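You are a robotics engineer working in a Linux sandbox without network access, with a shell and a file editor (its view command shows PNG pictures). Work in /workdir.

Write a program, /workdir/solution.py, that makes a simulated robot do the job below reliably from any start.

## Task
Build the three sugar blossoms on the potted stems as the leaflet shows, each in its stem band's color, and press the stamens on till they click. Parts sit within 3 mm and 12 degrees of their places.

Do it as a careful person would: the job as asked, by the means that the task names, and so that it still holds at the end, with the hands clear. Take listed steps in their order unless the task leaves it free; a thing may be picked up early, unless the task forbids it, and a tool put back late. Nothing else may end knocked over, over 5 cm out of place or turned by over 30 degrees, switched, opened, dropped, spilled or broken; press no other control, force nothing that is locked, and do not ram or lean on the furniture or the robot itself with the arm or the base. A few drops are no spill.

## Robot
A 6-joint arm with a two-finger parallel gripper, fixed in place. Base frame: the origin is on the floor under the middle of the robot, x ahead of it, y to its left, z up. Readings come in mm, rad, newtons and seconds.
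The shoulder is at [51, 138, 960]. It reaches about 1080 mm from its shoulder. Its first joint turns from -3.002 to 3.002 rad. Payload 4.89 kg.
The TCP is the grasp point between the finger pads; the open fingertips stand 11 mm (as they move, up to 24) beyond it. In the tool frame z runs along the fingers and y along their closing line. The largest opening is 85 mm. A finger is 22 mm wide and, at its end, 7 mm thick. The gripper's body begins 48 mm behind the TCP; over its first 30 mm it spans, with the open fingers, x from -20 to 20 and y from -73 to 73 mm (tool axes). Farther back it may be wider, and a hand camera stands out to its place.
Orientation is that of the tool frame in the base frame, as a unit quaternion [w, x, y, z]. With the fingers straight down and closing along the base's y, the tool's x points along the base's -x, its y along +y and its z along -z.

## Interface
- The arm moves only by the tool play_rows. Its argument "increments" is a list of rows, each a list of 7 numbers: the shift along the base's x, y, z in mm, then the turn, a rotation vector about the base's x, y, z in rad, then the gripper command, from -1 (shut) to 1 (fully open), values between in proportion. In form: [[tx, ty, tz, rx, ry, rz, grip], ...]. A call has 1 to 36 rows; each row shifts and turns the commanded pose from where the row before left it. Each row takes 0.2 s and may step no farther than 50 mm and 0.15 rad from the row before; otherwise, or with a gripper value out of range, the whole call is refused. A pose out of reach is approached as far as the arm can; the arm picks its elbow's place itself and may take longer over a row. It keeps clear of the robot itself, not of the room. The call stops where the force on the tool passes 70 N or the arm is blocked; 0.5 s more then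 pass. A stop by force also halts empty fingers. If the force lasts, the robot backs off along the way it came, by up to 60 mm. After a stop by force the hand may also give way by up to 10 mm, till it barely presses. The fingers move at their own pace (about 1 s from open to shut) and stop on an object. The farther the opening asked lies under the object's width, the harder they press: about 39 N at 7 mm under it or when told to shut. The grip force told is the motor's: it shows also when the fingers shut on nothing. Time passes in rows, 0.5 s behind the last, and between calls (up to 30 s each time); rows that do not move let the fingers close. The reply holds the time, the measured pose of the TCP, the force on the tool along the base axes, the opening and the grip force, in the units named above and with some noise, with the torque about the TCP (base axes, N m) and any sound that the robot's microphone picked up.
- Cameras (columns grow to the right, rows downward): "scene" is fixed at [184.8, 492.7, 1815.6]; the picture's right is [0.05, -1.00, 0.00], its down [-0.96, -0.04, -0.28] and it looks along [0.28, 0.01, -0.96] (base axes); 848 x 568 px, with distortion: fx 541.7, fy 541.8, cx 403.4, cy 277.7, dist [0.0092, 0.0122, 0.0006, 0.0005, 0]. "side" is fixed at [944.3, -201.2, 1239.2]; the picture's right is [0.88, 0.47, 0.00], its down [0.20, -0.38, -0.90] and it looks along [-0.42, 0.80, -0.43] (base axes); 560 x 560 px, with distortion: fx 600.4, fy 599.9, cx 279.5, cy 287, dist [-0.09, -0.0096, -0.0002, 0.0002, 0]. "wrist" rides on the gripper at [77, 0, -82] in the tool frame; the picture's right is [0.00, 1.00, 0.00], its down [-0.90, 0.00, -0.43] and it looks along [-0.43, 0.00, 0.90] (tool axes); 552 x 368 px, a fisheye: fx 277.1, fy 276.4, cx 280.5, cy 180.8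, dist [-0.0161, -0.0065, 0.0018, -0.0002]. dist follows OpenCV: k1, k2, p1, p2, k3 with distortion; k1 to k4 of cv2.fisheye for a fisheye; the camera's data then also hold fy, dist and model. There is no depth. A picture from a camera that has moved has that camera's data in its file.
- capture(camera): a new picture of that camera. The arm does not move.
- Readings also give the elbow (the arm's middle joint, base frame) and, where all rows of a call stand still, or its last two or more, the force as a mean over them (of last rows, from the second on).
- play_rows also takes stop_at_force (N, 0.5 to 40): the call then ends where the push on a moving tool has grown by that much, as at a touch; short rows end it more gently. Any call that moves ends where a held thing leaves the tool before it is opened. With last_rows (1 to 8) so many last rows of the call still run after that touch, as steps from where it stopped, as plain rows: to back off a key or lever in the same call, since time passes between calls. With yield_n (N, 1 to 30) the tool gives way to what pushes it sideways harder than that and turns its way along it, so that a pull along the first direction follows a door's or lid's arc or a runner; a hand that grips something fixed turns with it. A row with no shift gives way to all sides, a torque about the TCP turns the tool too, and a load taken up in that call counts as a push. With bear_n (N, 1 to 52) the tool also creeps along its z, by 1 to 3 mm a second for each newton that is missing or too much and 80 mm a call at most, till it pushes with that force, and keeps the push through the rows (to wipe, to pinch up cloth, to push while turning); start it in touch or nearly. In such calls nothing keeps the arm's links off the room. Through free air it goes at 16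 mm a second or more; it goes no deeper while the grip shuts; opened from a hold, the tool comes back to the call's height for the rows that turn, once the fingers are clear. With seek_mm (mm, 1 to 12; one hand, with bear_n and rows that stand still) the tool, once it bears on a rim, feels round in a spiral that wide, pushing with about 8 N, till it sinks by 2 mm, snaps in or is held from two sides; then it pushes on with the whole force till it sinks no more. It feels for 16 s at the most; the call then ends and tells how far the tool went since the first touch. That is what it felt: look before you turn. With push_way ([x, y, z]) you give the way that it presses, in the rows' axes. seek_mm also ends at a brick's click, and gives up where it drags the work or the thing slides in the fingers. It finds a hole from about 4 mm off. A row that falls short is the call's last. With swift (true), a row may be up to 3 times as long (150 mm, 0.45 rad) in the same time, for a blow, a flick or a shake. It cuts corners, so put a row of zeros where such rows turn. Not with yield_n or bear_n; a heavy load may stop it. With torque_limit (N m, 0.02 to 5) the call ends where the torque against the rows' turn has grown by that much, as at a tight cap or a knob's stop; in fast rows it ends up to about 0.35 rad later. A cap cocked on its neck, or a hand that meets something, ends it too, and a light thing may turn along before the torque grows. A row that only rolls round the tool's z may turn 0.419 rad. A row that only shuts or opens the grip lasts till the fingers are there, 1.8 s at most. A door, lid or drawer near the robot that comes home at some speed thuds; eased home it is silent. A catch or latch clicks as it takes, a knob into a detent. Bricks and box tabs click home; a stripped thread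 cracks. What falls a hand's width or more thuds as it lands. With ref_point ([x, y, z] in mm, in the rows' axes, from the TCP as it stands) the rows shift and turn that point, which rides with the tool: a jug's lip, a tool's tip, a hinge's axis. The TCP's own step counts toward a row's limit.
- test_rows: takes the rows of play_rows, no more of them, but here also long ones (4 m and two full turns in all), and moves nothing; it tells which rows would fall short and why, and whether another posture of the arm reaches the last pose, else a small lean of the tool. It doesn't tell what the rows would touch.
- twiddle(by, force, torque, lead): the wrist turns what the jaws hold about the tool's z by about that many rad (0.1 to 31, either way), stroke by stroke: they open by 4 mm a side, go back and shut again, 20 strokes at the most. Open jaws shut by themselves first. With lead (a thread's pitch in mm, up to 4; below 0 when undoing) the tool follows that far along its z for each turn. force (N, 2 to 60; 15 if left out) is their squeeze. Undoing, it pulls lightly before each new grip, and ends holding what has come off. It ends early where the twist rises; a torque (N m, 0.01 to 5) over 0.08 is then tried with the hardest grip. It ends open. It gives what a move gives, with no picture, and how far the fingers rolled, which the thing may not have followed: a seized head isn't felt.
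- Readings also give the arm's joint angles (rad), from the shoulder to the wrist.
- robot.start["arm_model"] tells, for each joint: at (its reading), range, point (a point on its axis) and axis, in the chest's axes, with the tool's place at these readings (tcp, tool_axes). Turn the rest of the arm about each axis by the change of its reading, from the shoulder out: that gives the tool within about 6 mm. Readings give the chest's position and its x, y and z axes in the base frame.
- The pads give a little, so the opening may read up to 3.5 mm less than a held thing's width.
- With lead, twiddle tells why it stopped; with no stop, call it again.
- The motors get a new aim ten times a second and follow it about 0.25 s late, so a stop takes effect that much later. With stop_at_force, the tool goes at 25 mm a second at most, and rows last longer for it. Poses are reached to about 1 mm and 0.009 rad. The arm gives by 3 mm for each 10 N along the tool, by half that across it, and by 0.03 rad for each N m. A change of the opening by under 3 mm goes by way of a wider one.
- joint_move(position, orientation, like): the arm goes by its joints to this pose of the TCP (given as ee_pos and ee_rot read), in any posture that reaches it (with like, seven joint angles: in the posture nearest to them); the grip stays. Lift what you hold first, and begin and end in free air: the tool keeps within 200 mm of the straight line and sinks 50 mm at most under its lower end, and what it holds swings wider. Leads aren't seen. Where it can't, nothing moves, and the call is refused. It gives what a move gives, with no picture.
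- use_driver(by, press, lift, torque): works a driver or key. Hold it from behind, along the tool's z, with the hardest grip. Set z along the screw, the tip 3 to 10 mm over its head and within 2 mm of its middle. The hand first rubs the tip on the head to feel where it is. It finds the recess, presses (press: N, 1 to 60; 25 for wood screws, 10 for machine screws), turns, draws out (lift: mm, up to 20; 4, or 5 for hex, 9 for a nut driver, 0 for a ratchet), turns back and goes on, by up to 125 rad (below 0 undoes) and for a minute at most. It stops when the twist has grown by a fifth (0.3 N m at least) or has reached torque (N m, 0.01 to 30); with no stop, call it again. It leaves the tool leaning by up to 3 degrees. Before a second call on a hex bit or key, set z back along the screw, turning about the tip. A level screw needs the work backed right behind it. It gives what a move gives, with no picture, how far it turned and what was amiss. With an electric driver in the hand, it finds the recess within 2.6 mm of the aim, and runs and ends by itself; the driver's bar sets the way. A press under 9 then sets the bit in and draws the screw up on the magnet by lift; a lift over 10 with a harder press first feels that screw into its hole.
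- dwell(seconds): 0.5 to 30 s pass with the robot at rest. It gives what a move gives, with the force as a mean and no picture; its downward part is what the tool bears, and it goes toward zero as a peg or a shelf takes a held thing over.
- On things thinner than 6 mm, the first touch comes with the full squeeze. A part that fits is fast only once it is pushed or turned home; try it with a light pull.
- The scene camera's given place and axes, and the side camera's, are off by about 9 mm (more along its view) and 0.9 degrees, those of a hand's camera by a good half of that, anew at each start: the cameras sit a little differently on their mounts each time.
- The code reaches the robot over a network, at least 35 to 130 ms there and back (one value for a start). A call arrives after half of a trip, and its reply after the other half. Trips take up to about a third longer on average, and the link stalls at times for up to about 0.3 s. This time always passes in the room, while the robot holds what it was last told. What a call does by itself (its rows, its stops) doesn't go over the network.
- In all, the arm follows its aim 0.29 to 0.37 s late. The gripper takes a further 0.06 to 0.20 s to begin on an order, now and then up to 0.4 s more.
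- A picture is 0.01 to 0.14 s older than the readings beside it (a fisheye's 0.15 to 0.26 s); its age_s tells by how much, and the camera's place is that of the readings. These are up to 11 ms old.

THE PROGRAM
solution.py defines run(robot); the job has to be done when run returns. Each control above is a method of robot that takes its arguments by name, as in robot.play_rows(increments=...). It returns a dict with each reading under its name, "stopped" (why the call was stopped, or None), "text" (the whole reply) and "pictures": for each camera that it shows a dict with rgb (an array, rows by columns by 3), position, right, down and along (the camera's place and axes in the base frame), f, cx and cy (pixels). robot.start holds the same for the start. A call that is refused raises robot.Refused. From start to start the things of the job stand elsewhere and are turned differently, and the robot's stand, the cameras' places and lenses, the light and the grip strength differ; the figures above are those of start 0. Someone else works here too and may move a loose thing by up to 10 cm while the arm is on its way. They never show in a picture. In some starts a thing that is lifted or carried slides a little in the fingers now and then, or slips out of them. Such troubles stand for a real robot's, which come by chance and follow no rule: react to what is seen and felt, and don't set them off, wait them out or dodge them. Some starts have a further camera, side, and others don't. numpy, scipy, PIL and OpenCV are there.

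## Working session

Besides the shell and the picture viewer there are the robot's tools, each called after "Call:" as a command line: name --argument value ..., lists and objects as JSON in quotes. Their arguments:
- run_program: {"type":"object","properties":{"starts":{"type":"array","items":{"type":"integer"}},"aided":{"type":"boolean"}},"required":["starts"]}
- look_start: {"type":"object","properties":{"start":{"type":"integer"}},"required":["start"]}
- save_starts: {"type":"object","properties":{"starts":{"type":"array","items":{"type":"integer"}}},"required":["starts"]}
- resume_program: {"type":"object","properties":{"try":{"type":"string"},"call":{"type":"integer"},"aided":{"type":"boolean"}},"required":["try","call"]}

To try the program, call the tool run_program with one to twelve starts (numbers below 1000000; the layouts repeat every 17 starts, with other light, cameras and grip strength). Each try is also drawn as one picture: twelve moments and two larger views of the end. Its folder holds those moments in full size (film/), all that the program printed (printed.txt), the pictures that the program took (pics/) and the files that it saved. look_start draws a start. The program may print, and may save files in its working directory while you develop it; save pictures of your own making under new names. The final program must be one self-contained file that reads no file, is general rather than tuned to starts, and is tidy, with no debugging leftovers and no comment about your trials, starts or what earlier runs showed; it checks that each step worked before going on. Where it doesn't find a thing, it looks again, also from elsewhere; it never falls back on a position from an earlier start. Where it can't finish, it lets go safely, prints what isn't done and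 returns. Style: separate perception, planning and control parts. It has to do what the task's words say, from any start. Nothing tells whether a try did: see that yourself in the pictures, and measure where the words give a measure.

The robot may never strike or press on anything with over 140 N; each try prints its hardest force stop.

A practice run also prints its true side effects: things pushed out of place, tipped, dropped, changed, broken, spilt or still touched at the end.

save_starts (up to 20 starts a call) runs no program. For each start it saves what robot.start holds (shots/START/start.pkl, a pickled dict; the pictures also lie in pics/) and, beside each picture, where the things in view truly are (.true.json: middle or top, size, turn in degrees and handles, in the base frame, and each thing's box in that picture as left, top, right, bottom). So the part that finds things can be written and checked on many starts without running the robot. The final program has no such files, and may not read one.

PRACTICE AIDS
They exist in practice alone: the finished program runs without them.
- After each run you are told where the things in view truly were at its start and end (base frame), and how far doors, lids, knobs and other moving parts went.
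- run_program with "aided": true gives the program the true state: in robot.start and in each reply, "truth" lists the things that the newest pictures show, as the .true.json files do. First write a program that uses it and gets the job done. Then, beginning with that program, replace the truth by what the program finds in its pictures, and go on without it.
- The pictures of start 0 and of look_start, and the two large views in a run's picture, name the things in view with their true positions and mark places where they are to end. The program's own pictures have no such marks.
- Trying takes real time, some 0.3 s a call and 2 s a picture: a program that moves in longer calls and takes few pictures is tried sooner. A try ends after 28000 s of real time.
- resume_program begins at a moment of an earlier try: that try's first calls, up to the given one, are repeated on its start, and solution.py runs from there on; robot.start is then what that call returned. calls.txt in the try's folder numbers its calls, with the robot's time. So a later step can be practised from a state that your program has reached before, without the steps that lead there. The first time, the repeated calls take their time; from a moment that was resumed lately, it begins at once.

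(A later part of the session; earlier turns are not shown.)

View /workdir/dev/m1.png

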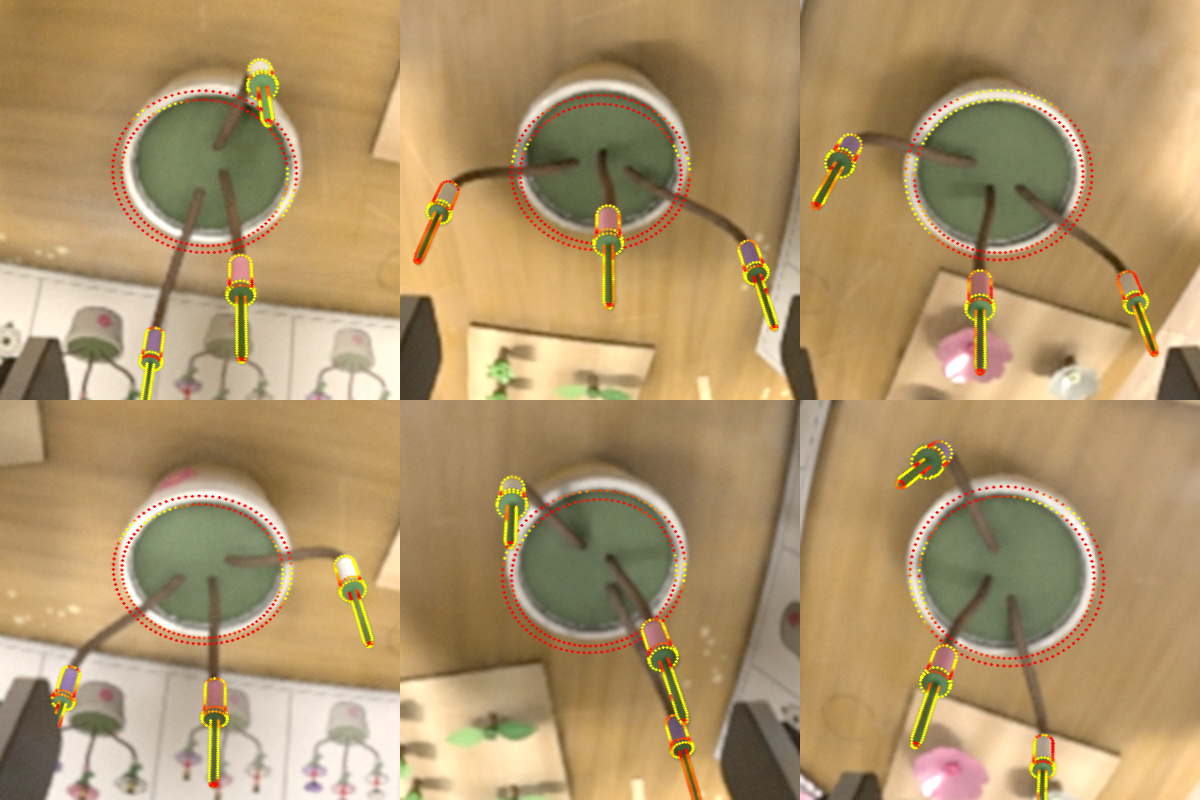

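```bash
cd /workdir && wc -l src/*.py && cat src/00_head.py src/10_shape.py src/15_things.py
```

```text
   86 src/00_head.py
  115 src/10_shape.py
  126 src/15_things.py
  234 src/20_view.py
  270 src/25_find.py
  202 src/30_plan.py
  138 src/40_arm.py
  207 src/50_job.py
 1378 total
"""Builds three sugar blossoms on the stems of a pot.

Lengths are in mm, forces in N and angles in degrees unless a name says otherwise.
Poses are 4 x 4 matrices in the robot's base frame.
"""
import copy
import functools
import itertools
import re
from collections import namedtuple

import cv2
import numpy as np
from scipy.optimize import least_squares
from scipy.spatial.transform import Rotation

# ======================================================================================
# Geometry
# ======================================================================================

UP = np.array([0.0, 0.0, 1.0])


def make_pose(position=(0, 0, 0), axes=np.eye(3)):
    pose = np.eye(4)
    pose[:3, :3], pose[:3, 3] = axes, position
    return pose


def turn(order, angles):
    return Rotation.from_euler(order, angles, degrees=True).as_matrix()


def upright(position, yaw=0.0):
    return make_pose(position, turn("z", yaw))


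def shifted(pose, shift):
    return make_pose(pose[:3, 3] + shift, pose[:3, :3])


def twisted(pose, twist):
    """The pose after a shift (mm) and a turn (rad) about its own origin, in outer axes."""
    return make_pose(pose[:3, 3] + twist[:3], Rotation.from_rotvec(twist[3:]).as_matrix() @ pose[:3, :3])


def twist_between(start, end):
    return np.r_[end[:3, 3] - start[:3, 3], Rotation.from_matrix(end[:3, :3] @ start[:3, :3].T).as_rotvec()]


def inverse(pose):
    return make_pose(-pose[:3, :3].T @ pose[:3, 3], pose[:3, :3].T)


def carry(pose, points):
    return np.asarray(points, float) @ pose[:3, :3].T + pose[:3, 3]


def unit(vectors):
    return vectors / np.maximum(np.linalg.norm(vectors, axis=-1, keepdims=True), 1e-9)


def wrap(angle, period=360.0):
    return (angle + period / 2) % period - period / 2


def bearing(vector):
    return np.degrees(np.arctan2(vector[1], vector[0]))


def heading(angle):
    return turn("z", angle)[:, 0]


def yaw_of(pose):
    return bearing(pose[:3, 0])


def tilt_of(pose):
    return np.degrees(np.arccos(np.clip(pose[2, 2], -1, 1)))


def circle(radius, height, count):
    angles = 2 * np.pi * (np.arange(count) + 0.5) / count
    return np.c_[radius * np.cos(angles), radius * np.sin(angles), np.full(count, float(height))]


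# ======================================================================================
# Models of the things
# ======================================================================================

class Shape:
    """A rigid thing as a camera sees it.

    It has sharp edges, round sides, faces that hide what is behind them, spots that show its colour
    and gaps beside it that do not.
    """

    def __init__(self):
        self.edges = np.zeros((0, 3, 3))    # point, step along the edge, way into the surface
        self.sides = np.zeros((0, 3, 3))    # point on the axis, step along it, (radius, 0, 0)
        self.spots = np.zeros((0, 4))       # point, +1 for a spot or -1 for a gap
        self.faces = np.zeros((0, 3, 3))
        self.edge_colours, self.side_colours, self.spot_colours = [], [], []

    def add_edge(self, points, inward, colour):
        edges = np.stack([points, np.gradient(points, axis=0), unit(inward)], axis=1)
        self.edges = np.r_[self.edges, edges]
        self.edge_colours += [colour] * len(points)
        return self

    def add_rim(self, radius, height, colour, hole=False):
        points = circle(radius, height, int(np.clip(4 * radius, 10, 90)))
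        return self.add_edge(points, points * [1, 1, 0] * (1 if hole else -1), colour)

    def add_strip(self, left, right):
        faces = np.r_[np.stack([left[:-1], left[1:], right[1:]], axis=1),
                      np.stack([left[:-1], right[:-1], right[1:]], axis=1)]
        areas = np.linalg.norm(np.cross(faces[:, 1] - faces[:, 0], faces[:, 2] - faces[:, 0]), axis=1)
        self.faces = np.r_[self.faces, faces[areas > 1e-6]]
        return self

    def add_spots(self, points, colour, sign=1):
        self.spots = np.r_[self.spots, np.c_[points, np.full(len(points), sign)]]
        self.spot_colours += [colour] * len(points)
        return self

    def add_tube(self, low, high, radius, colour, top_radius=None):
        """A closed cylinder or cone round the z axis."""
        top_radius = radius if top_radius is None else top_radius
        count = int(np.clip((high - low) / 1.2, 2, 30))
        share = (np.arange(count) + 0.5) / count
        sides = np.zeros((count, 3, 3))
        sides[:, 0, 2], sides[:, 1, 2] = low + share * (high - low), (high - low) / count
        sides[:, 2, 0] = radius + share * (top_radius - radius)
        self.sides = np.r_[self.sides, sides]
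        self.side_colours += [colour] * count
        corners = 8 if radius < 20 else 20
        rings = [circle(r, z, corners)[np.arange(corners + 1) % corners]
                 for r, z in ((0, low), (radius, low), (top_radius, high), (0, high))]
        for lower, upper in zip(rings, rings[1:]):
            self.add_strip(lower, upper)
        return self

    def add_box(self, low, high):
        loop = np.array([[low[0], low[1]], [high[0], low[1]], [high[0], high[1]], [low[0], high[1]], [low[0], low[1]]])
        bottom, top = np.c_[loop, np.full(5, low[2])], np.c_[loop, np.full(5, high[2])]
        return self.add_strip(bottom, top).add_strip(top[:2], top[3:1:-1]).add_strip(bottom[:2], bottom[3:1:-1])

    def add(self, other, pose=np.eye(4), gaps=True):
        axes = pose[:3, :3].T
        edges, sides = other.edges @ axes, other.sides.copy()
        edges[:, 0] += pose[:3, 3]
        sides[:, 0], sides[:, 1] = carry(pose, sides[:, 0]), sides[:, 1] @ axes
        self.edges, self.sides = np.r_[self.edges, edges], np.r_[self.sides, sides]
        self.faces = np.r_[self.faces, carry(pose, other.faces)]
        kept = (other.spots[:, 3] > 0) | gaps
        self.spots = np.r_[self.spots, np.c_[carry(pose, other.spots[kept, :3]), other.spots[kept, 3]]]
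        self.edge_colours += other.edge_colours
        self.side_colours += other.side_colours
        self.spot_colours += list(itertools.compress(other.spot_colours, kept))
        return self

    def outline(self, eye):
        """Edges and silhouettes for a camera at eye (the shape's frame), with their colours."""
        centre, step, radius = self.sides[:, 0], self.sides[:, 1], self.sides[:, 2, :1]
        across = unit(np.cross(step, centre - eye))
        flanks = [np.stack([centre + way * radius * across, step, -way * across], axis=1) for way in (1, -1)]
        return np.concatenate([self.edges] + flanks), np.array(self.edge_colours + 2 * self.side_colours)

    def cloud(self):
        """Points spread over the surface."""
        blends = np.array([[1, 0, 0], [0.4, 0.4, 0.2], [0.3, 0.3, 0.4], [0.2, 0.2, 0.6], [0, 0, 1]])
        return np.r_[(blends @ self.faces).reshape(-1, 3), self.edges[:, 0]]


def resample(points, count):
    lengths = np.r_[0, np.cumsum(np.linalg.norm(np.diff(points, axis=0), axis=1))]
    stations = (np.arange(count) + 0.5) / count * lengths[-1]
    return np.stack([np.interp(stations, lengths, column) for column in points.T], axis=1)


def blade_ring(half_outline, count, root, colour, samples, first=0.0):
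    """count leaves round the z axis; half_outline is the right half of the one that points along y."""
    right = np.array(half_outline, float)
    blade = Shape()
    for half in (right, right * [-1, 1, 1]):
        points = resample(half, samples)
        blade.add_edge(points, (points * [0, 1, 1] + root) / 2 - points, colour)
        blade.add_strip(half, np.broadcast_to(root, half.shape))
        blade.add_spots(0.65 * resample(half, samples // 6) + 0.35 * np.array(root), colour)
    shape = Shape()
    for index in range(count):
        shape.add(blade, upright((0, 0, 0), first + 360 / count * index))
    return shape


def hub(radius, height, colour):
    shape = Shape().add_tube(0, height, radius, colour).add_rim(radius, height, colour).add_rim(radius, 0, colour)
    return shape.add_rim(BORE, height, colour, hole=True).add_spots(circle(0.72 * radius, height, 4), colour)


DESK_HEIGHT = 750.0
POST_HEIGHT = 25.0          # the parts wait on pins, this far above the desk
BORE = 2.5
SPINDLE = 37.0              # from a stem's collar to its tip
COLLARS = np.array([[75.9, 0.0, 144.2], [0.0, 20.0, 164.2], [-75.9, 0.0, 134.2]])     # in the pot's frame
SOIL_HEIGHT = 68.0
STALKS = np.array([[(15, 2, 67), (34, 0, 81), (53, 0, 93), (68, 0, 104), (76, 0, 118)],
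                   [(0, 8, 68), (0, 8, 94), (0, 13, 113), (0, 17, 132), (0, 19, 141)],
                   [(-17, 3, 67), (-34, 0, 78), (-54, 0, 88), (-70, 0, 97), (-76, 0, 109)]], float)
BOARD_BOX = np.array([(-134.0, -74.0, 0.0), (134.0, 91.0, 7.0)])
LEAFLET_SIZE = (420.0, 300.0)
PETAL_COLOURS = ("purple", "pink", "white")

LEAF = [(2.2, 5.3, 1.5), (6.0, 8.0, 2.5), (9.0, 12.0, 3.5), (10.6, 18.0, 4.3), (9.4, 24.0, 4.6),
        (6.1, 30.0, 4.8), (2.9, 34.0, 4.9), (0.0, 37.3, 5.1)]
SEPAL = [(2.3, 6.5, 8.8), (3.7, 7.5, 9.6), (4.7, 9.5, 10.5), (3.7, 11.5, 10.9), (2.2, 13.0, 11.1), (0.0, 14.4, 11.3)]
LARGE_PETAL = [(14.2, 19.6, 10.6), (13.6, 21.7, 11.0), (12.6, 23.8, 11.7), (11.2, 25.3, 12.1), (9.6, 26.4, 12.4),
               (7.9, 27.5, 12.7), (6.0, 28.3, 12.8), (4.0, 28.6, 12.8), (2.0, 28.2, 12.4), (0.0, 27.3, 12.0)]
SMALL_PETAL = [(10.8, 14.8, 10.9), (10.3, 16.6, 11.8), (9.6, 18.0, 12.5), (8.4, 19.0, 12.8), (7.2, 19.8, 13.1),
               (5.9, 20.5, 13.3), (4.5, 21.0, 13.4), (3.0, 21.0, 13.2), (1.4, 20.7, 12.8), (0.0, 20.2, 12.3)]

# A part's frame has its origin under the hub. Built as the leaflet shows, its axes are the pot's.
# period: its symmetry; seat: its height above the collar. It is gripped along its y: span is its
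# extent there, level the height at which the pads touch and depth how far the fingertips pass that.
Kind = namedtuple("Kind", "name period seat span level depth")
LEAVES = Kind("leaf pair", 180.0, 0.8, (-37.0, 37.0), 5.0, 12.0)
CALYX = Kind("calyx", 72.0, 6.8, (-11.8, 14.5), 11.3, 9.0)
LARGE_RING = Kind("large ring", 72.0, 17.5, (-26.7, 28.2), 12.8, 12.0)
SMALL_RING = Kind("small ring", 72.0, 23.5, (-20.6, 19.9), 13.3, 8.0)
STAMEN = Kind("stamen", 360.0 / 7, 29.5, (-6.3, 6.3), 10.0, 3.5)
STEPS = (LEAVES, CALYX, LARGE_RING, SMALL_RING, STAMEN)

# The pins of the two boards: kind, x, y.
BOARDS = {
    "board of greens": [(LEAVES, x, 42) for x in (-90, 0, 90)] + [(CALYX, x, -42) for x in (-112.5, -67.5, -22.5)]
                       + [(STAMEN, x, -42) for x in (22.5, 67.5, 112.5)],
    "board of petals": [(LARGE_RING, x, 42) for x in (-90, 0, 90)] + [(SMALL_RING, x, -42) for x in (-90, 0, 90)],
}


@functools.lru_cache(maxsize=None)
def part_shape(kind, colour):
    if kind is LEAVES:
        beside = [(x, y, 4) for x in (-19, 19) for y in (-18, 18)] + [(0, -46, 4), (0, 46, 4)]
        return hub(5.6, 5.2, colour).add(blade_ring(LEAF, 2, (0, 12, 2.5), colour, 24)).add_spots(beside, colour, -1)
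    if kind is CALYX:
        shape = hub(6.8, 10.4, colour).add(blade_ring(SEPAL, 5, (0, 8, 8.5), colour, 8))
        return shape.add_spots(circle(21, 10, 8), colour, -1)
    if kind is STAMEN:
        shape = Shape().add_tube(-0.4, 11, 5.8, colour).add_rim(5.8, -0.4, colour)
        return shape.add_spots(circle(2.5, 8, 5), colour).add_spots(circle(17, 8, 6), colour, -1)
    petal, first, radius = (LARGE_PETAL, 0, 29) if kind is LARGE_RING else (SMALL_PETAL, 180, 21.5)
    shape = hub(5.7, 5.4, "pale" if colour == "white" else colour)
    return shape.add(blade_ring(petal, 5, (0, 0, 1.0), colour, 12, first)).add_spots(circle(radius + 8, 12, 10), colour, -1)


def stem_shape(colour):
    """Band, collar and spindle, with the origin on top of the collar."""
    shape = Shape().add_tube(-21.7, -2.8, 4.7, colour).add_rim(4.7, -21.7, colour)
    shape.add_tube(-2.8, 0, 5.7, "green").add_rim(5.7, 0, "green").add_rim(5.7, -2.8, "green")
    shape.add_tube(0, 33, 1.75, "green").add_tube(33, 36, 1.75, "green", 1.1).add_rim(1.1, 36, "green")
    shape.add_spots([(0, 0, z) for z in (-20, -17, -14, -11)], colour)
    return shape.add_spots([(0, 0, z) for z in (-1, 6, 14, 22, 30)], "green")


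def bowl_shape():
    shape = Shape().add_rim(49.2, 77, "white").add_rim(44.4, 77, "white", hole=True)
    shape.add_strip(circle(38, 0, 20), circle(48.5, 76, 20))
    shape.add_spots(np.r_[circle(15, SOIL_HEIGHT, 4), circle(31, SOIL_HEIGHT, 10)], "soil")
    shape.add_spots(circle(47, 77, 10), "white").add_spots(circle(64, 72, 10), "soil", -1)
    return shape.add_spots(circle(28, SOIL_HEIGHT, 5), "white", -1)


def pot_shape(colours):
    shape = bowl_shape()
    for collar, colour in zip(COLLARS, colours):
        shape.add(stem_shape(colour), upright(collar))
    return shape


def grid(low, high, step):
    axes = [np.linspace(a, b, int((b - a) / step) + 2) if b > a else [a] for a, b in zip(low, high)]
    return np.stack(np.meshgrid(*axes), axis=-1).reshape(-1, 3)


def pot_solid():
    """Points on the pot and its stems, to keep the hand off."""
    wall = [circle(38 + 11.5 * z / 77, z, 56) for z in np.linspace(0, 77, 12)] + [circle(44.4, 77, 56)]
    soil = [circle(radius, SOIL_HEIGHT, int(radius)) for radius in range(6, 45, 6)]
    stalks = [resample(stalk, 24) + offset for stalk in STALKS for offset in 2.5 * np.r_[np.eye(3), -np.eye(3)]]
    stems = [collar + circle(4.7 if z < 0 else 1.8, z, 6) for collar in COLLARS for z in np.linspace(-24, SPINDLE, 16)]
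    return np.concatenate(wall + soil + stalks + stems)


def board_solid(pins):
    top = grid((*BOARD_BOX[0, :2], BOARD_BOX[1, 2]), BOARD_BOX[1], 7)
    posts = [circle(4.5 if z <= POST_HEIGHT else 1.5, z, 6) + (x, y, 0) for _, x, y in pins for z in (13, 19, 25, 29)]
    return np.concatenate([top] + posts)


def finger_reach(opening):
    """How far the fingertips stand beyond the TCP."""
    return np.sqrt(57.0 ** 2 - (opening / 2 - 5.5) ** 2) - 33.0


def finger_boxes(opening):
    """Both fingers as boxes (low corner, high corner) in the tool's frame."""
    inner, tip = opening / 2, finger_reach(opening)
    side = np.array([[(-11, inner, tip - 38), (11, inner + 7.5, tip)],
                     [(-8, inner + 1, tip - 50), (8, inner + 14, tip - 9)],
                     [(-14, min(inner, 14), tip - 100), (14, inner + 28, tip - 44)]])
    return np.r_[side, np.sort(side * [1, -1, 1], axis=1)]


# Palm, wrist and camera.
HAND_BOXES = np.array([[(-20, -73, -78), (20, 73, -48)], [(-45, -55, -250), (45, 55, -78)],
                       [(40, -24, -130), (104, 24, -72)]], float)


def finger_faces(opening):
    shape = Shape()
    for low, high in finger_boxes(opening):
        shape.add_box(low, high)
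    return shape.faces
```

```bash
cd /workdir && cat src/20_view.py src/25_find.py
```

```text
# ======================================================================================
# Perception
# ======================================================================================

# Colour classes: log(red / green) and log(blue / green), and their spreads.
CHROMA = {
    "green": ((-0.29, -0.72), (0.18, 0.29)),
    "soil": ((-0.14, -0.43), (0.12, 0.15)),
    "yellow": ((0.20, -1.40), (0.13, 0.38)),
    "white": ((0.03, -0.14), (0.10, 0.13)),
    "pale": ((-0.02, -0.30), (0.11, 0.20)),
    "pink": ((0.56, 0.10), (0.22, 0.16)),
    "purple": ((0.21, 0.42), (0.14, 0.22)),
}
PAPER = np.array([0.06, -0.12])
NO_FACES = np.zeros((0, 3, 3))


def sample(image, pixels):
    pixels = pixels.astype(np.float32)
    return cv2.remap(image, pixels[..., 0], pixels[..., 1], cv2.INTER_LINEAR)


class View:
    """One picture, with the camera's pose and the faces (the hand's, say) that stand in its way."""

    def __init__(self, picture):
        self.rgb = picture["rgb"].astype(np.float32)
        self.fisheye = picture.get("model") == "fisheye"
        self.focal = np.array([picture["f"], picture.get("fy", picture["f"])])
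        self.centre = np.array([picture["cx"], picture["cy"]])
        self.dist = np.array(picture.get("dist", np.zeros(5)), float)
        axes = np.array([picture["right"], picture["down"], picture["along"]], float).T
        self.given_pose = make_pose(picture["position"], Rotation.from_matrix(axes).as_matrix())
        self.pose = self.given_pose
        self.cast = np.zeros(2)
        self.obstacles = NO_FACES
        self.cache = {}

    def placed(self, pose, obstacles):
        """The same picture with the camera at another pose, as for work in another frame."""
        other = copy.copy(self)
        other.pose, other.obstacles = pose, obstacles
        return other

    @property
    def eye(self):
        return self.pose[:3, 3]

    def project(self, points):
        local = (points - self.eye) @ self.pose[:3, :3]
        flat, depth, k = local[..., :2], local[..., 2:], self.dist
        off_axis = np.maximum(np.linalg.norm(flat, axis=-1, keepdims=True), 1e-9)
        angle = np.arctan2(off_axis, depth)
        if self.fisheye:
            image = flat / off_axis * angle * np.polyval(np.r_[k[3::-1], 1], angle ** 2)
        else:
            image = flat / np.maximum(depth, 1e-3)
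            r2, mixed = np.sum(image ** 2, axis=-1, keepdims=True), np.prod(image, axis=-1, keepdims=True)
            image = (image * np.polyval([k[4], k[1], k[0], 1], r2) + 2 * mixed * k[2:4]
                     + (r2 + 2 * image ** 2) * k[3:1:-1])
        return np.where(angle < (1.02 if self.fisheye else 0.95), self.centre + self.focal * image, -100.0)

    def local_rays(self, pixels):
        matrix = np.array([[self.focal[0], 0, self.centre[0]], [0, self.focal[1], self.centre[1]], [0, 0, 1]])
        undistort = cv2.fisheye.undistortPoints if self.fisheye else cv2.undistortPoints
        flat = undistort(np.array(pixels, float).reshape(-1, 1, 2), matrix, self.dist).reshape(-1, 2)
        return unit(np.c_[flat, np.ones(len(flat))])

    def point_at(self, pixels, height):
        rays = self.local_rays(pixels) @ self.pose[:3, :3].T
        return self.eye + rays * (height - self.eye[2]) / np.minimum(rays[:, 2:], -1e-3)

    def shows(self, pixels, margin=4):
        rows, columns = self.rgb.shape[:2]
        return np.all((pixels > margin) & (pixels < (columns - margin, rows - margin)), axis=-1)

    def sees(self, points, obstacles=NO_FACES, slack=1.0):
        """Which points lie in the picture and are not hidden."""
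        seen = self.shows(self.project(points))
        seen[seen] = unobstructed(self.eye, points[seen], np.r_[self.obstacles, obstacles], slack)
        return seen

    def cached(self, key, make):
        if key not in self.cache:
            self.cache[key] = make()
        return self.cache[key]

    def clear_part(self):
        """A mask of the pixels that look past the obstacles and through the lens."""
        def make():
            rows, columns = self.rgb.shape[:2]
            pixels = np.mgrid[2:columns:4, 2:rows:4].T
            points = carry(self.pose, 2000 * self.local_rays(pixels))
            clear = self.shows(self.project(points), 0) & unobstructed(self.eye, points, self.obstacles)
            return cv2.resize(clear.reshape(pixels.shape[:2]).astype(np.float32), (columns, rows))
        return self.cached("clear", make)

    def chroma(self):
        def make():
            tone = np.log(cv2.GaussianBlur(self.rgb, (0, 0), 0.8) + 2)
            return tone[..., ::2] - tone[..., 1:2] - self.cast.astype(np.float32)
        return self.cached("chroma", make)

    def likeness(self, colour):
        """How well each pixel fits a colour class, from 0 to 1."""
        def make():
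            if colour == "petal":
                return np.max([self.likeness(name) for name in PETAL_COLOURS], axis=0)
            mean, spread = np.array(CHROMA[colour], np.float32)
            distance = np.sum(((self.chroma() - mean) / spread) ** 2, axis=-1)
            lit = np.clip(self.rgb.max(axis=-1) / 3 - 1, 0, 1)
            return lit / (1 + (distance / 2) ** 2)
        return self.cached(colour, make)

    def gradients(self):
        """Relative changes of brightness and hue per pixel, along the columns and along the rows."""
        def make():
            sharp = cv2.GaussianBlur(self.rgb, (0, 0), 0.7)
            level = cv2.GaussianBlur(self.rgb, (0, 0), 2.5) + 10
            mix = np.array([[0.33, 0.34, 0.33], [1.3, -1.3, 0.0], [-0.5, -0.5, 1.0]], np.float32)
            return [(cv2.Sobel(sharp, cv2.CV_32F, dx, 1 - dx) / (8 * level)) @ mix.T for dx in (1, 0)]
        return self.cached("gradients", make)


def unobstructed(eye, points, faces, slack=1.0):
    """Which points the eye sees past the triangles."""
    if not len(faces) or not len(points):
        return np.ones(len(points), bool)
    rays, corners = points - eye, faces - eye
    rays = (rays - slack * unit(rays)).astype(np.float32)
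    walls = np.cross(corners, np.roll(corners, -1, axis=1))
    volume = np.sum(walls[:, 0] * corners[:, 2], axis=1)
    walls = (walls / np.where(np.abs(volume) < 1e-6, np.inf, volume)[:, None, None]).astype(np.float32)
    clear = []
    for block in np.array_split(rays, len(rays) * len(faces) // 500000 + 1):
        a, b, c = (block @ walls[:, side].T for side in range(3))
        clear.append(~np.any((a > 0) & (b > 0) & (c > 0) & (a + b + c > 1), axis=1))
    return np.concatenate(clear)


Probes = namedtuple("Probes", "points slopes weights offsets strengths pixels normals")
Fit = namedtuple("Fit", "pose score seen spread")
Freedom = namedtuple("Freedom", "twists search doubt")


def probe_edges(view, shape, pose, obstacles, reach):
    """Looks across each visible piece of the outline for the picture's edges, up to reach pixels off."""
    pieces, colours = shape.outline(carry(inverse(pose), view.eye))
    points, steps, inward = carry(pose, pieces[:, 0]), pieces[:, 1] @ pose[:3, :3].T, pieces[:, 2] @ pose[:3, :3].T
    keep = view.sees(points, np.r_[carry(pose, shape.faces), obstacles])
    if not keep.any():
        return None
    points, steps, inward, colours = points[keep], steps[keep], inward[keep], colours[keep]
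    pixels = view.project(points)
    jacobian = np.stack([view.project(points + 0.01 * axis) - pixels for axis in np.eye(3)], axis=-1) / 0.01
    along = np.einsum("nij,nj->ni", jacobian, steps)
    tangents = unit(along)
    normals = tangents[:, ::-1] * [1, -1]
    depth = np.einsum("ni,nij,nj->n", normals, jacobian, inward)
    normals *= np.where(depth > 0, -1, 1)[:, None]
    weights = np.minimum(np.linalg.norm(along, axis=1) / 2.5, 1)

    grid = np.arange(-reach - 2, reach + 2.1, 0.5)
    lines = pixels[:, None] + grid[:, None] * normals[:, None]
    gx, gy = (sum(sample(image, lines + side * tangents[:, None]) for side in (-0.8, 0.8)) / 2
              for image in view.gradients())
    across = np.linalg.norm(gx * normals[:, :1, None] + gy * normals[:, 1:, None], axis=-1)
    askew = np.linalg.norm(gx * tangents[:, :1, None] + gy * tangents[:, 1:, None], axis=-1)
    hue = np.zeros_like(across)
    for colour in set(colours):
        hue[colours == colour] = sample(view.likeness(colour), lines[colours == colour])

    before, here, after = across[:, 3:-5], across[:, 4:-4], across[:, 5:-3]
    peak = (here > before) & (here >= after)
    offsets = grid[4:-4] + 0.25 * (before - after) / np.minimum(before - 2 * here + after, -1e-9) * peak
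    strengths = (peak * here ** 2 / (here ** 2 + 0.05 ** 2 + 2 * askew[:, 4:-4] ** 2)
                 * (0.12 + 0.88 * hue[:, 1:-7]) * (1 - 0.5 * hue[:, 8:]))
    best = np.argsort(-strengths, axis=1)[:, :5]
    return Probes(points, np.einsum("ni,nij->nj", normals, jacobian), weights, np.take_along_axis(offsets, best, 1),
                  np.take_along_axis(strengths, best, 1), pixels, normals)


def edge_match(probes, moves, width):
    """For outline pieces moved by so many pixels: how well each meets an edge, and where that edge lies."""
    votes = probes.strengths * np.exp(-0.5 * ((probes.offsets - moves[:, None]) / width) ** 2)
    best = np.argmax(votes, axis=1)[:, None]
    return np.take_along_axis(votes, best, 1)[:, 0], np.take_along_axis(probes.offsets, best, 1)[:, 0]


def search_edges(probes, jacobian, search, cost):
    """The move, on a grid within +-search, that lays the most outline on edges."""
    pace = np.percentile(np.abs(jacobian), 90, axis=0) * search
    step = max(0.7, (np.prod(2 * pace[pace > 0.5] + 1) / 12000) ** (1 / max(np.sum(pace > 0.5), 1)))
    axes = [np.linspace(-s, s, 2 * int(p / step + 0.5) + 1) if p > step / 2 else [0.0] for s, p in zip(search, pace)]
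    moves = np.stack(np.meshgrid(*axes), axis=-1).reshape(-1, len(search))
    limit = int(np.abs(probes.offsets).max()) + 4
    grid = np.arange(-limit, limit + 0.1, 0.5)
    table = np.stack([edge_match(probes, np.full(len(jacobian), at), 0.5 + 0.6 * step)[0] for at in grid], axis=1)
    table = (table * probes.weights[:, None]).astype(np.float32)
    index = np.clip((moves @ jacobian.T).astype(np.float32) * 2 + (2 * limit + 0.5), 0, len(grid) - 1).astype(np.int32)
    return moves[np.argmax(table[np.arange(len(table)), index].sum(axis=1) - cost(moves))]


def fit_edges(shape, pose, views, freedom, obstacles=NO_FACES):
    """Moves a shape so that its outline lies on the edges in the views.

    freedom holds the twists that the shape may make (rows; outer axes), how far to search along each
    and how far the first pose is in doubt along each.
    """
    twists, search, doubt = (np.array(item, float) for item in freedom)
    total, size = np.zeros(len(twists)), np.linalg.norm(shape.edges[:, 0], axis=1).max()
    travel = np.linalg.norm(search * (np.linalg.norm(twists[:, :3], axis=1) + size * np.linalg.norm(twists[:, 3:], axis=1)))
    for wide in (True, False, False):
        found = [probe_edges(view, shape, pose, obstacles,
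                             int(np.clip(view.focal[0] * travel / np.linalg.norm(pose[:3, 3] - view.eye), 4, 24))
                             if wide else 3) for view in views]
        if not any(found):
            return Fit(pose, 0.0, 0.0, doubt)
        probes = Probes(*(np.concatenate(field) for field in zip(*filter(None, found))))
        jacobian = np.c_[probes.slopes, np.cross(probes.points - pose[:3, 3], probes.slopes)] @ twists.T
        move = np.zeros(len(twists))
        if wide:
            move = search_edges(probes, jacobian, search, lambda moves: 0.3 * np.sum((moves / doubt) ** 2, axis=1))
        for width in (1.4, 1.0, 1.0) if wide else (1.0, 0.7, 0.7, 0.7):
            votes, offsets = edge_match(probes, jacobian @ move, width)
            weighted = jacobian.T * (probes.weights * votes) / 0.5 ** 2
            information = weighted @ jacobian + np.diag(doubt ** -2)
            move = np.linalg.solve(information, weighted @ offsets - total / doubt ** 2)
        pose, total = twisted(pose, move @ twists), total + move
    seen = probes.weights.sum()
    return Fit(pose, probes.weights @ votes / max(seen, 8), seen, np.sqrt(np.diag(np.linalg.inv(information))))


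def planar(search, turn_search, height_doubt=0.05):
    """The freedom of a thing that stands upright."""
    spin = np.radians(turn_search)
    return Freedom(np.eye(6)[[0, 1, 2, 5]], [search, search, 0, spin], [search, search, height_doubt, spin + 1e-4])


def colour_score(shape, pose, views, obstacles=NO_FACES):
    """How much better the shape's spots show its colours than its gaps do, and what share of them is seen."""
    points, signs, colours = carry(pose, shape.spots[:, :3]), shape.spots[:, 3], np.array(shape.spot_colours)
    sums, counts = np.zeros(len(points)), np.zeros(len(points))
    for view in views:
        seen, pixels = view.sees(points, np.r_[carry(pose, shape.faces), obstacles], 8.0), view.project(points)
        for colour in set(colours[seen]):
            chosen = seen & (colours == colour)
            sums[chosen] += sample(view.likeness(colour), pixels[None, chosen])[0]
        counts += seen
    spot, gap = (sums[signs == sign].sum() / max(counts[signs == sign].sum(), 1) for sign in (1, -1))
    return spot - gap, np.mean(counts[signs > 0] > 0)


def find_by_colour(shape, views, centre, radius, step, yaws):
    """The upright pose within radius of centre, with one of the yaws, at which the shape's colours fit best."""
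    spots = shape.spots
    weights = spots[:, 3] / np.where(spots[:, 3] > 0, np.sum(spots[:, 3] > 0), np.sum(spots[:, 3] < 0))
    inner, border = int(radius / step), int(np.linalg.norm(spots[:, :2], axis=1).max() / step) + 2
    axis = step * np.arange(-inner - border, inner + border + 1)
    plane = np.stack(np.meshgrid(axis, axis, [0.0], indexing="ij"), axis=-1)[:, :, 0] + centre
    levels = 6 * np.round(spots[:, 2] / 6)
    maps = {}
    for level in set(levels):
        pixels = [view.project(plane + level * UP) for view in views]
        seen = [view.shows(at) * sample(view.clear_part(), at) for view, at in zip(views, pixels)]
        for colour in set(itertools.compress(shape.spot_colours, levels == level)):
            total = sum(sample(view.likeness(colour), at) * mask for view, at, mask in zip(views, pixels, seen))
            maps[colour, level] = cv2.GaussianBlur(total / np.maximum(sum(seen), 1), (0, 0), 0.7)
    best, size = (-np.inf, None), 2 * inner + 1
    for yaw in yaws:
        cells = border + np.round(spots[:, :3] @ turn("z", yaw).T / step).astype(int)
        total = sum(np.float32(weight) * maps[colour, level][i:i + size, j:j + size]
                    for weight, colour, level, (i, j, _) in zip(weights, shape.spot_colours, levels, cells))
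        i, j = np.unravel_index(np.argmax(total), total.shape)
        if total[i, j] > best[0]:
            best = total[i, j], upright(plane[border + i, border + j], yaw)
    return best


def find_upright(shape, views, centre, radius):
    """Searches by colour over all yaws, first coarsely and then finely."""
    _, pose = find_by_colour(shape, views, centre, radius, 4.0, np.arange(0, 360, 4.0))
    return find_by_colour(shape, views, pose[:3, 3], 8, 1.5, yaw_of(pose) + np.arange(-5, 5.1, 1.0))


def read_colours(shapes_by_colour, poses, views):
    """Gives each of three things another of the three petal colours."""
    scores = [{colour: colour_score(shapes_by_colour(colour), pose, views)[0] for colour in PETAL_COLOURS}
              for pose in poses]
    return max(itertools.permutations(PETAL_COLOURS),
               key=lambda colours: sum(score[colour] for score, colour in zip(scores, colours)))


def key_points(view):
    grey = np.log(view.rgb.mean(axis=-1) + 8)
    grey = np.clip(128 + 170 * (grey - cv2.GaussianBlur(grey, (0, 0), 12)), 0, 255).astype(np.uint8)
    mask = cv2.erode((view.clear_part() > 0.9).astype(np.uint8), np.ones((13, 13)))
    points, marks = cv2.SIFT_create(1500, contrastThreshold=0.02, enable_precise_upscale=True).detectAndCompute(grey, mask)
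    if len(points) < 2:
        return None
    return view.local_rays([point.pt for point in points]), np.sqrt(marks / marks.sum(axis=1, keepdims=True))


Matches = namedtuple("Matches", "views rays")


def match_views(views):
    """Pairs of views that show the same small mark, and the rays to it in the two cameras' frames."""
    found = [key_points(view) for view in views]
    pairs, rays = [], []
    for i, j in itertools.combinations([index for index, points in enumerate(found) if points], 2):
        for near, far in cv2.BFMatcher().knnMatch(found[i][1], found[j][1], k=2):
            if near.distance < 0.75 * far.distance:
                pairs.append((i, j))
                rays.append((found[i][0][near.queryIdx], found[j][0][near.trainIdx]))
    return Matches(np.array(pairs, int).reshape(-1, 2), np.array(rays).reshape(-1, 2, 3))


def matched_rays(matches, poses):
    """For cameras at these poses: the first camera's place, the way to the second, and both rays."""
    first, second = poses[matches.views[:, 0]], poses[matches.views[:, 1]]
    a, b = (np.einsum("nij,nj->ni", pose[:, :3, :3], matches.rays[:, side]) for side, pose in enumerate((first, second)))
    return first[:, :3, 3], second[:, :3, 3] - first[:, :3, 3], a, b


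def calibrate_mount(views, matches):
    """How the hand camera really sits relative to its given pose, or None if the matches do not tell."""
    given = np.array([view.given_pose for view in views])

    def epipolar_errors(twist):
        _, baseline, a, b = matched_rays(matches, given @ twisted(np.eye(4), twist))
        planes = np.cross(unit(baseline), a), np.cross(unit(baseline), b)
        return views[0].focal[0] * np.sum(planes[0] * b, axis=1) / np.sqrt(np.sum(np.square(planes), axis=(0, 2)) + 1e-9)

    twist, usual = np.zeros(6), np.array([4, 4, 4, 0.01, 0.01, 0.01])
    for limit, scale in ((15, 2.0), (3, 0.5), (1.2, 0.3)):
        good = np.abs(epipolar_errors(twist)) < limit
        twist = least_squares(lambda x: np.r_[epipolar_errors(x)[good], 0.2 * x / usual], twist,
                              loss="cauchy", f_scale=scale, x_scale=usual).x
    return twisted(np.eye(4), twist) if good.sum() >= 80 and np.all(np.abs(twist) < 6 * usual) else None


def find_leaflet(views, matches):
    """Points that cover the leaflet: the slanted plane on which most of the raised marks lie."""
    eye, baseline, a, b = matched_rays(matches, np.array([view.pose for view in views]))
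    normal = np.cross(a, b)
    parallax = np.linalg.norm(normal, axis=1)
    along = np.sum(np.cross(baseline, b) * normal, axis=1) / np.maximum(parallax, 1e-6) ** 2
    points = eye + along[:, None] * a
    points = points[(parallax > 0.15) & (np.abs(np.sum(baseline * unit(normal), axis=1)) < 0.003 * along)
                    & (points[:, 2] > DESK_HEIGHT + 20)]
    if len(points) < 30:
        return np.zeros((0, 3))
    trios = points[np.random.default_rng(0).integers(len(points), size=(300, 3))]
    normals = unit(np.cross(trios[:, 1] - trios[:, 0], trios[:, 2] - trios[:, 0]))
    near = np.abs(points @ normals.T - np.sum(normals * trios[:, 0], axis=1)) < 2.5
    points = points[near[:, np.argmax(near.sum(axis=0) * (np.abs(np.abs(normals[:, 2]) - 0.5) < 0.3))]]
    middle = points.mean(axis=0)
    normal = np.linalg.svd(points - middle, full_matrices=False)[2][2]
    across = unit(np.cross(UP, normal * np.sign(normal[2])))
    upward = np.cross(normal * np.sign(normal[2]), across)
    sheet = make_pose(middle - upward * (middle[2] - DESK_HEIGHT) / upward[2], np.c_[across, upward, np.cross(across, upward)])
    left, right = np.percentile(carry(inverse(sheet), points)[:, 0], [0.5, 99.5])
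    width, height = LEAFLET_SIZE
    return carry(sheet, grid((min(right - width + 10, left), 0, 0), (max(left + width - 10, right), height, 0), 10))


def colour_cast(views, leaflet):
    """The tint of light and camera, from the leaflet's paper."""
    tints = [sample(view.chroma(), view.project(leaflet[None, view.sees(leaflet)]))[0]
             for view in views if view.sees(leaflet).any()]
    return np.clip(np.median(np.concatenate(tints), axis=0) - PAPER, -0.2, 0.2) if tints else np.zeros(2)


class Part:
    """A sugar part. local is its pose on its stand, or in the base frame while it has none."""

    def __init__(self, kind, colour, stand, local):
        self.kind, self.colour, self.stand, self.local = kind, colour, stand, local

    def __str__(self):
        return f"{self.colour} {self.kind.name}"

    @property
    def shape(self):
        return part_shape(self.kind, self.colour)

    @property
    def pose(self):
        return self.stand.pose @ self.local if self.stand else self.local

    def put(self, stand, pose):
        self.stand, self.local = stand, inverse(stand.pose) @ pose if stand else pose


class Stand:
    """A loose thing that carries parts: the pot or a board."""

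    def __init__(self, name, body, solid):
        self.name, self.body, self.solid, self.pose = name, body, solid, None


class Scene:
    """What is known of the pot, the boards and the parts."""

    def __init__(self):
        self.pot = Stand("pot", pot_shape(["petal"] * 3), pot_solid())
        self.bands = None
        self.boards = [Stand(name, Shape(), board_solid(pins)) for name, pins in BOARDS.items()]
        self.leaflet = np.zeros((0, 3))
        plain = {LEAVES: "green", CALYX: "green", STAMEN: "yellow"}
        self.parts = [Part(kind, plain.get(kind, "petal"), board, upright((x, y, POST_HEIGHT)))
                      for board in self.boards for kind, x, y in BOARDS[board.name]]

    def parts_on(self, stand, but=None):
        return [part for part in self.parts if part.stand is stand and part is not but]

    def shape_of(self, stand, but=None):
        shape = Shape().add(stand.body)
        for part in self.parts_on(stand, but):
            shape.add(part.shape, part.local, gaps=stand is not self.pot)
        return shape

    def collar(self, stem):
        return self.pot.pose @ upright(COLLARS[stem])

    def seat(self, kind, stem):
        return self.collar(stem) @ upright(kind.seat * UP)

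    def discover(self, stand, views, centre, radius):
        """Searches for a stand round a centre; tells whether it was found."""
        shape = self.shape_of(stand)
        score, pose = find_upright(shape, views, centre, radius)
        note("discover", stand.name, score, pose[:3, 3], yaw_of(pose))
        return score > 0.22 and self.confirm(stand, views, pose, planar(4, 3, 1.0 if stand.pose is None else 0.1))

    def confirm(self, stand, views, pose, freedom):
        """Fits a stand near a pose and keeps the fit if both its edges and its colours agree with the views."""
        shape = self.shape_of(stand)
        fit = fit_edges(shape, pose, views, freedom)
        score, share = colour_score(shape, fit.pose, views)
        note("confirm", stand.name, "edge", fit.score, fit.seen, "colour", score, share, fit.pose[:3, 3], yaw_of(fit.pose))
        if fit.score < 0.12 or score < 0.35 or share < 0.15:
            return False
        stand.pose = fit.pose
        return True

    def track(self, stand, views):
        """Follows a stand that may have been nudged or moved since it was last seen."""
        return (self.confirm(stand, views, stand.pose, planar(4, 3))
                or self.discover(stand, views, stand.pose[:3, 3], 140))

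    def read_band_colours(self, views):
        self.bands = read_colours(stem_shape, [self.collar(stem) for stem in range(3)], views)
        self.pot.body = pot_shape(self.bands)

    def read_ring_colours(self, views):
        for kind in (LARGE_RING, SMALL_RING):
            rings = [part for part in self.parts if part.kind is kind]
            colours = read_colours(functools.partial(part_shape, kind), [ring.pose for ring in rings], views)
            for ring, colour in zip(rings, colours):
                ring.colour = colour

    def measure_part(self, part, views, height_search=0.0):
        """Fits an upright part at any spin; returns the fit, or None if the views do not show it there."""
        others = carry(part.stand.pose, self.shape_of(part.stand, but=part).faces) if part.stand else NO_FACES
        spins = [0.0] if part.kind is STAMEN else np.arange(0, part.kind.period, 12.0 if part.kind.period < 90 else 20.0)
        search = [2.5, 2.5, height_search, 0 if part.kind is STAMEN else np.radians(10)]
        freedom = Freedom(np.eye(6)[[0, 1, 2, 5]], search, [2, 2, 0.3 + height_search, 1e-4 + 2 * search[3]])
        start = upright(part.pose[:3, 3], yaw_of(part.pose))
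        fits = [fit_edges(part.shape, start @ upright((0, 0, 0), wrap(spin, part.kind.period)), views, freedom, others)
                for spin in spins]
        fit = max(fits, key=lambda fit: fit.score)
        score, share = colour_score(part.shape, fit.pose, views, others)
        note("part", part, "edge", fit.score, fit.seen, "colour", score, share, "moved", fit.pose[:3, 3] - start[:3, 3],
             wrap(yaw_of(fit.pose) - yaw_of(start), part.kind.period), np.array([f.score for f in fits]))
        return fit if fit.score > 0.12 and (score > 0.25 or part.stand is self.pot) else None

    def measure_spindle(self, stem, views):
        """The collar's pose, from that stem's own outline."""
        parts = Shape()
        for part in self.parts_on(self.pot):
            parts.add(part.shape, part.pose)
        collar = self.collar(stem)
        fit = fit_edges(stem_shape(self.bands[stem]), collar, views,
                        Freedom(np.eye(6)[:3], [1.5, 1.5, 0], [0.7, 0.7, 0.3]), parts.faces)
        note("spindle", stem, "edge", fit.score, fit.seen, "moved", fit.pose[:3, 3] - collar[:3, 3], fit.spread)
        return fit.pose


def measure_held(part, held, views):
    """Fits a held part's pose in the tool's frame; the views are in that frame too."""
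    twists = np.eye(6)[[0, 2, 4, 1, 3, 5]]
    if part.kind is STAMEN:
        twists, doubt = twists[:4], [1.0, 0.15, 0.01, 0.3]
    else:
        doubt = [1.0, 0.15, 0.05, 0.5, 0.02, 0.05]
    fit = fit_edges(part.shape, held, views, Freedom(twists, [1.5] + [0] * (len(doubt) - 1), doubt))
    score, share = colour_score(part.shape, fit.pose, views)
    note("held", part, "edge", fit.score, fit.seen, "colour", score, share, twist_between(held, fit.pose) * [1, 1, 1, 57, 57, 57])
    return fit
```

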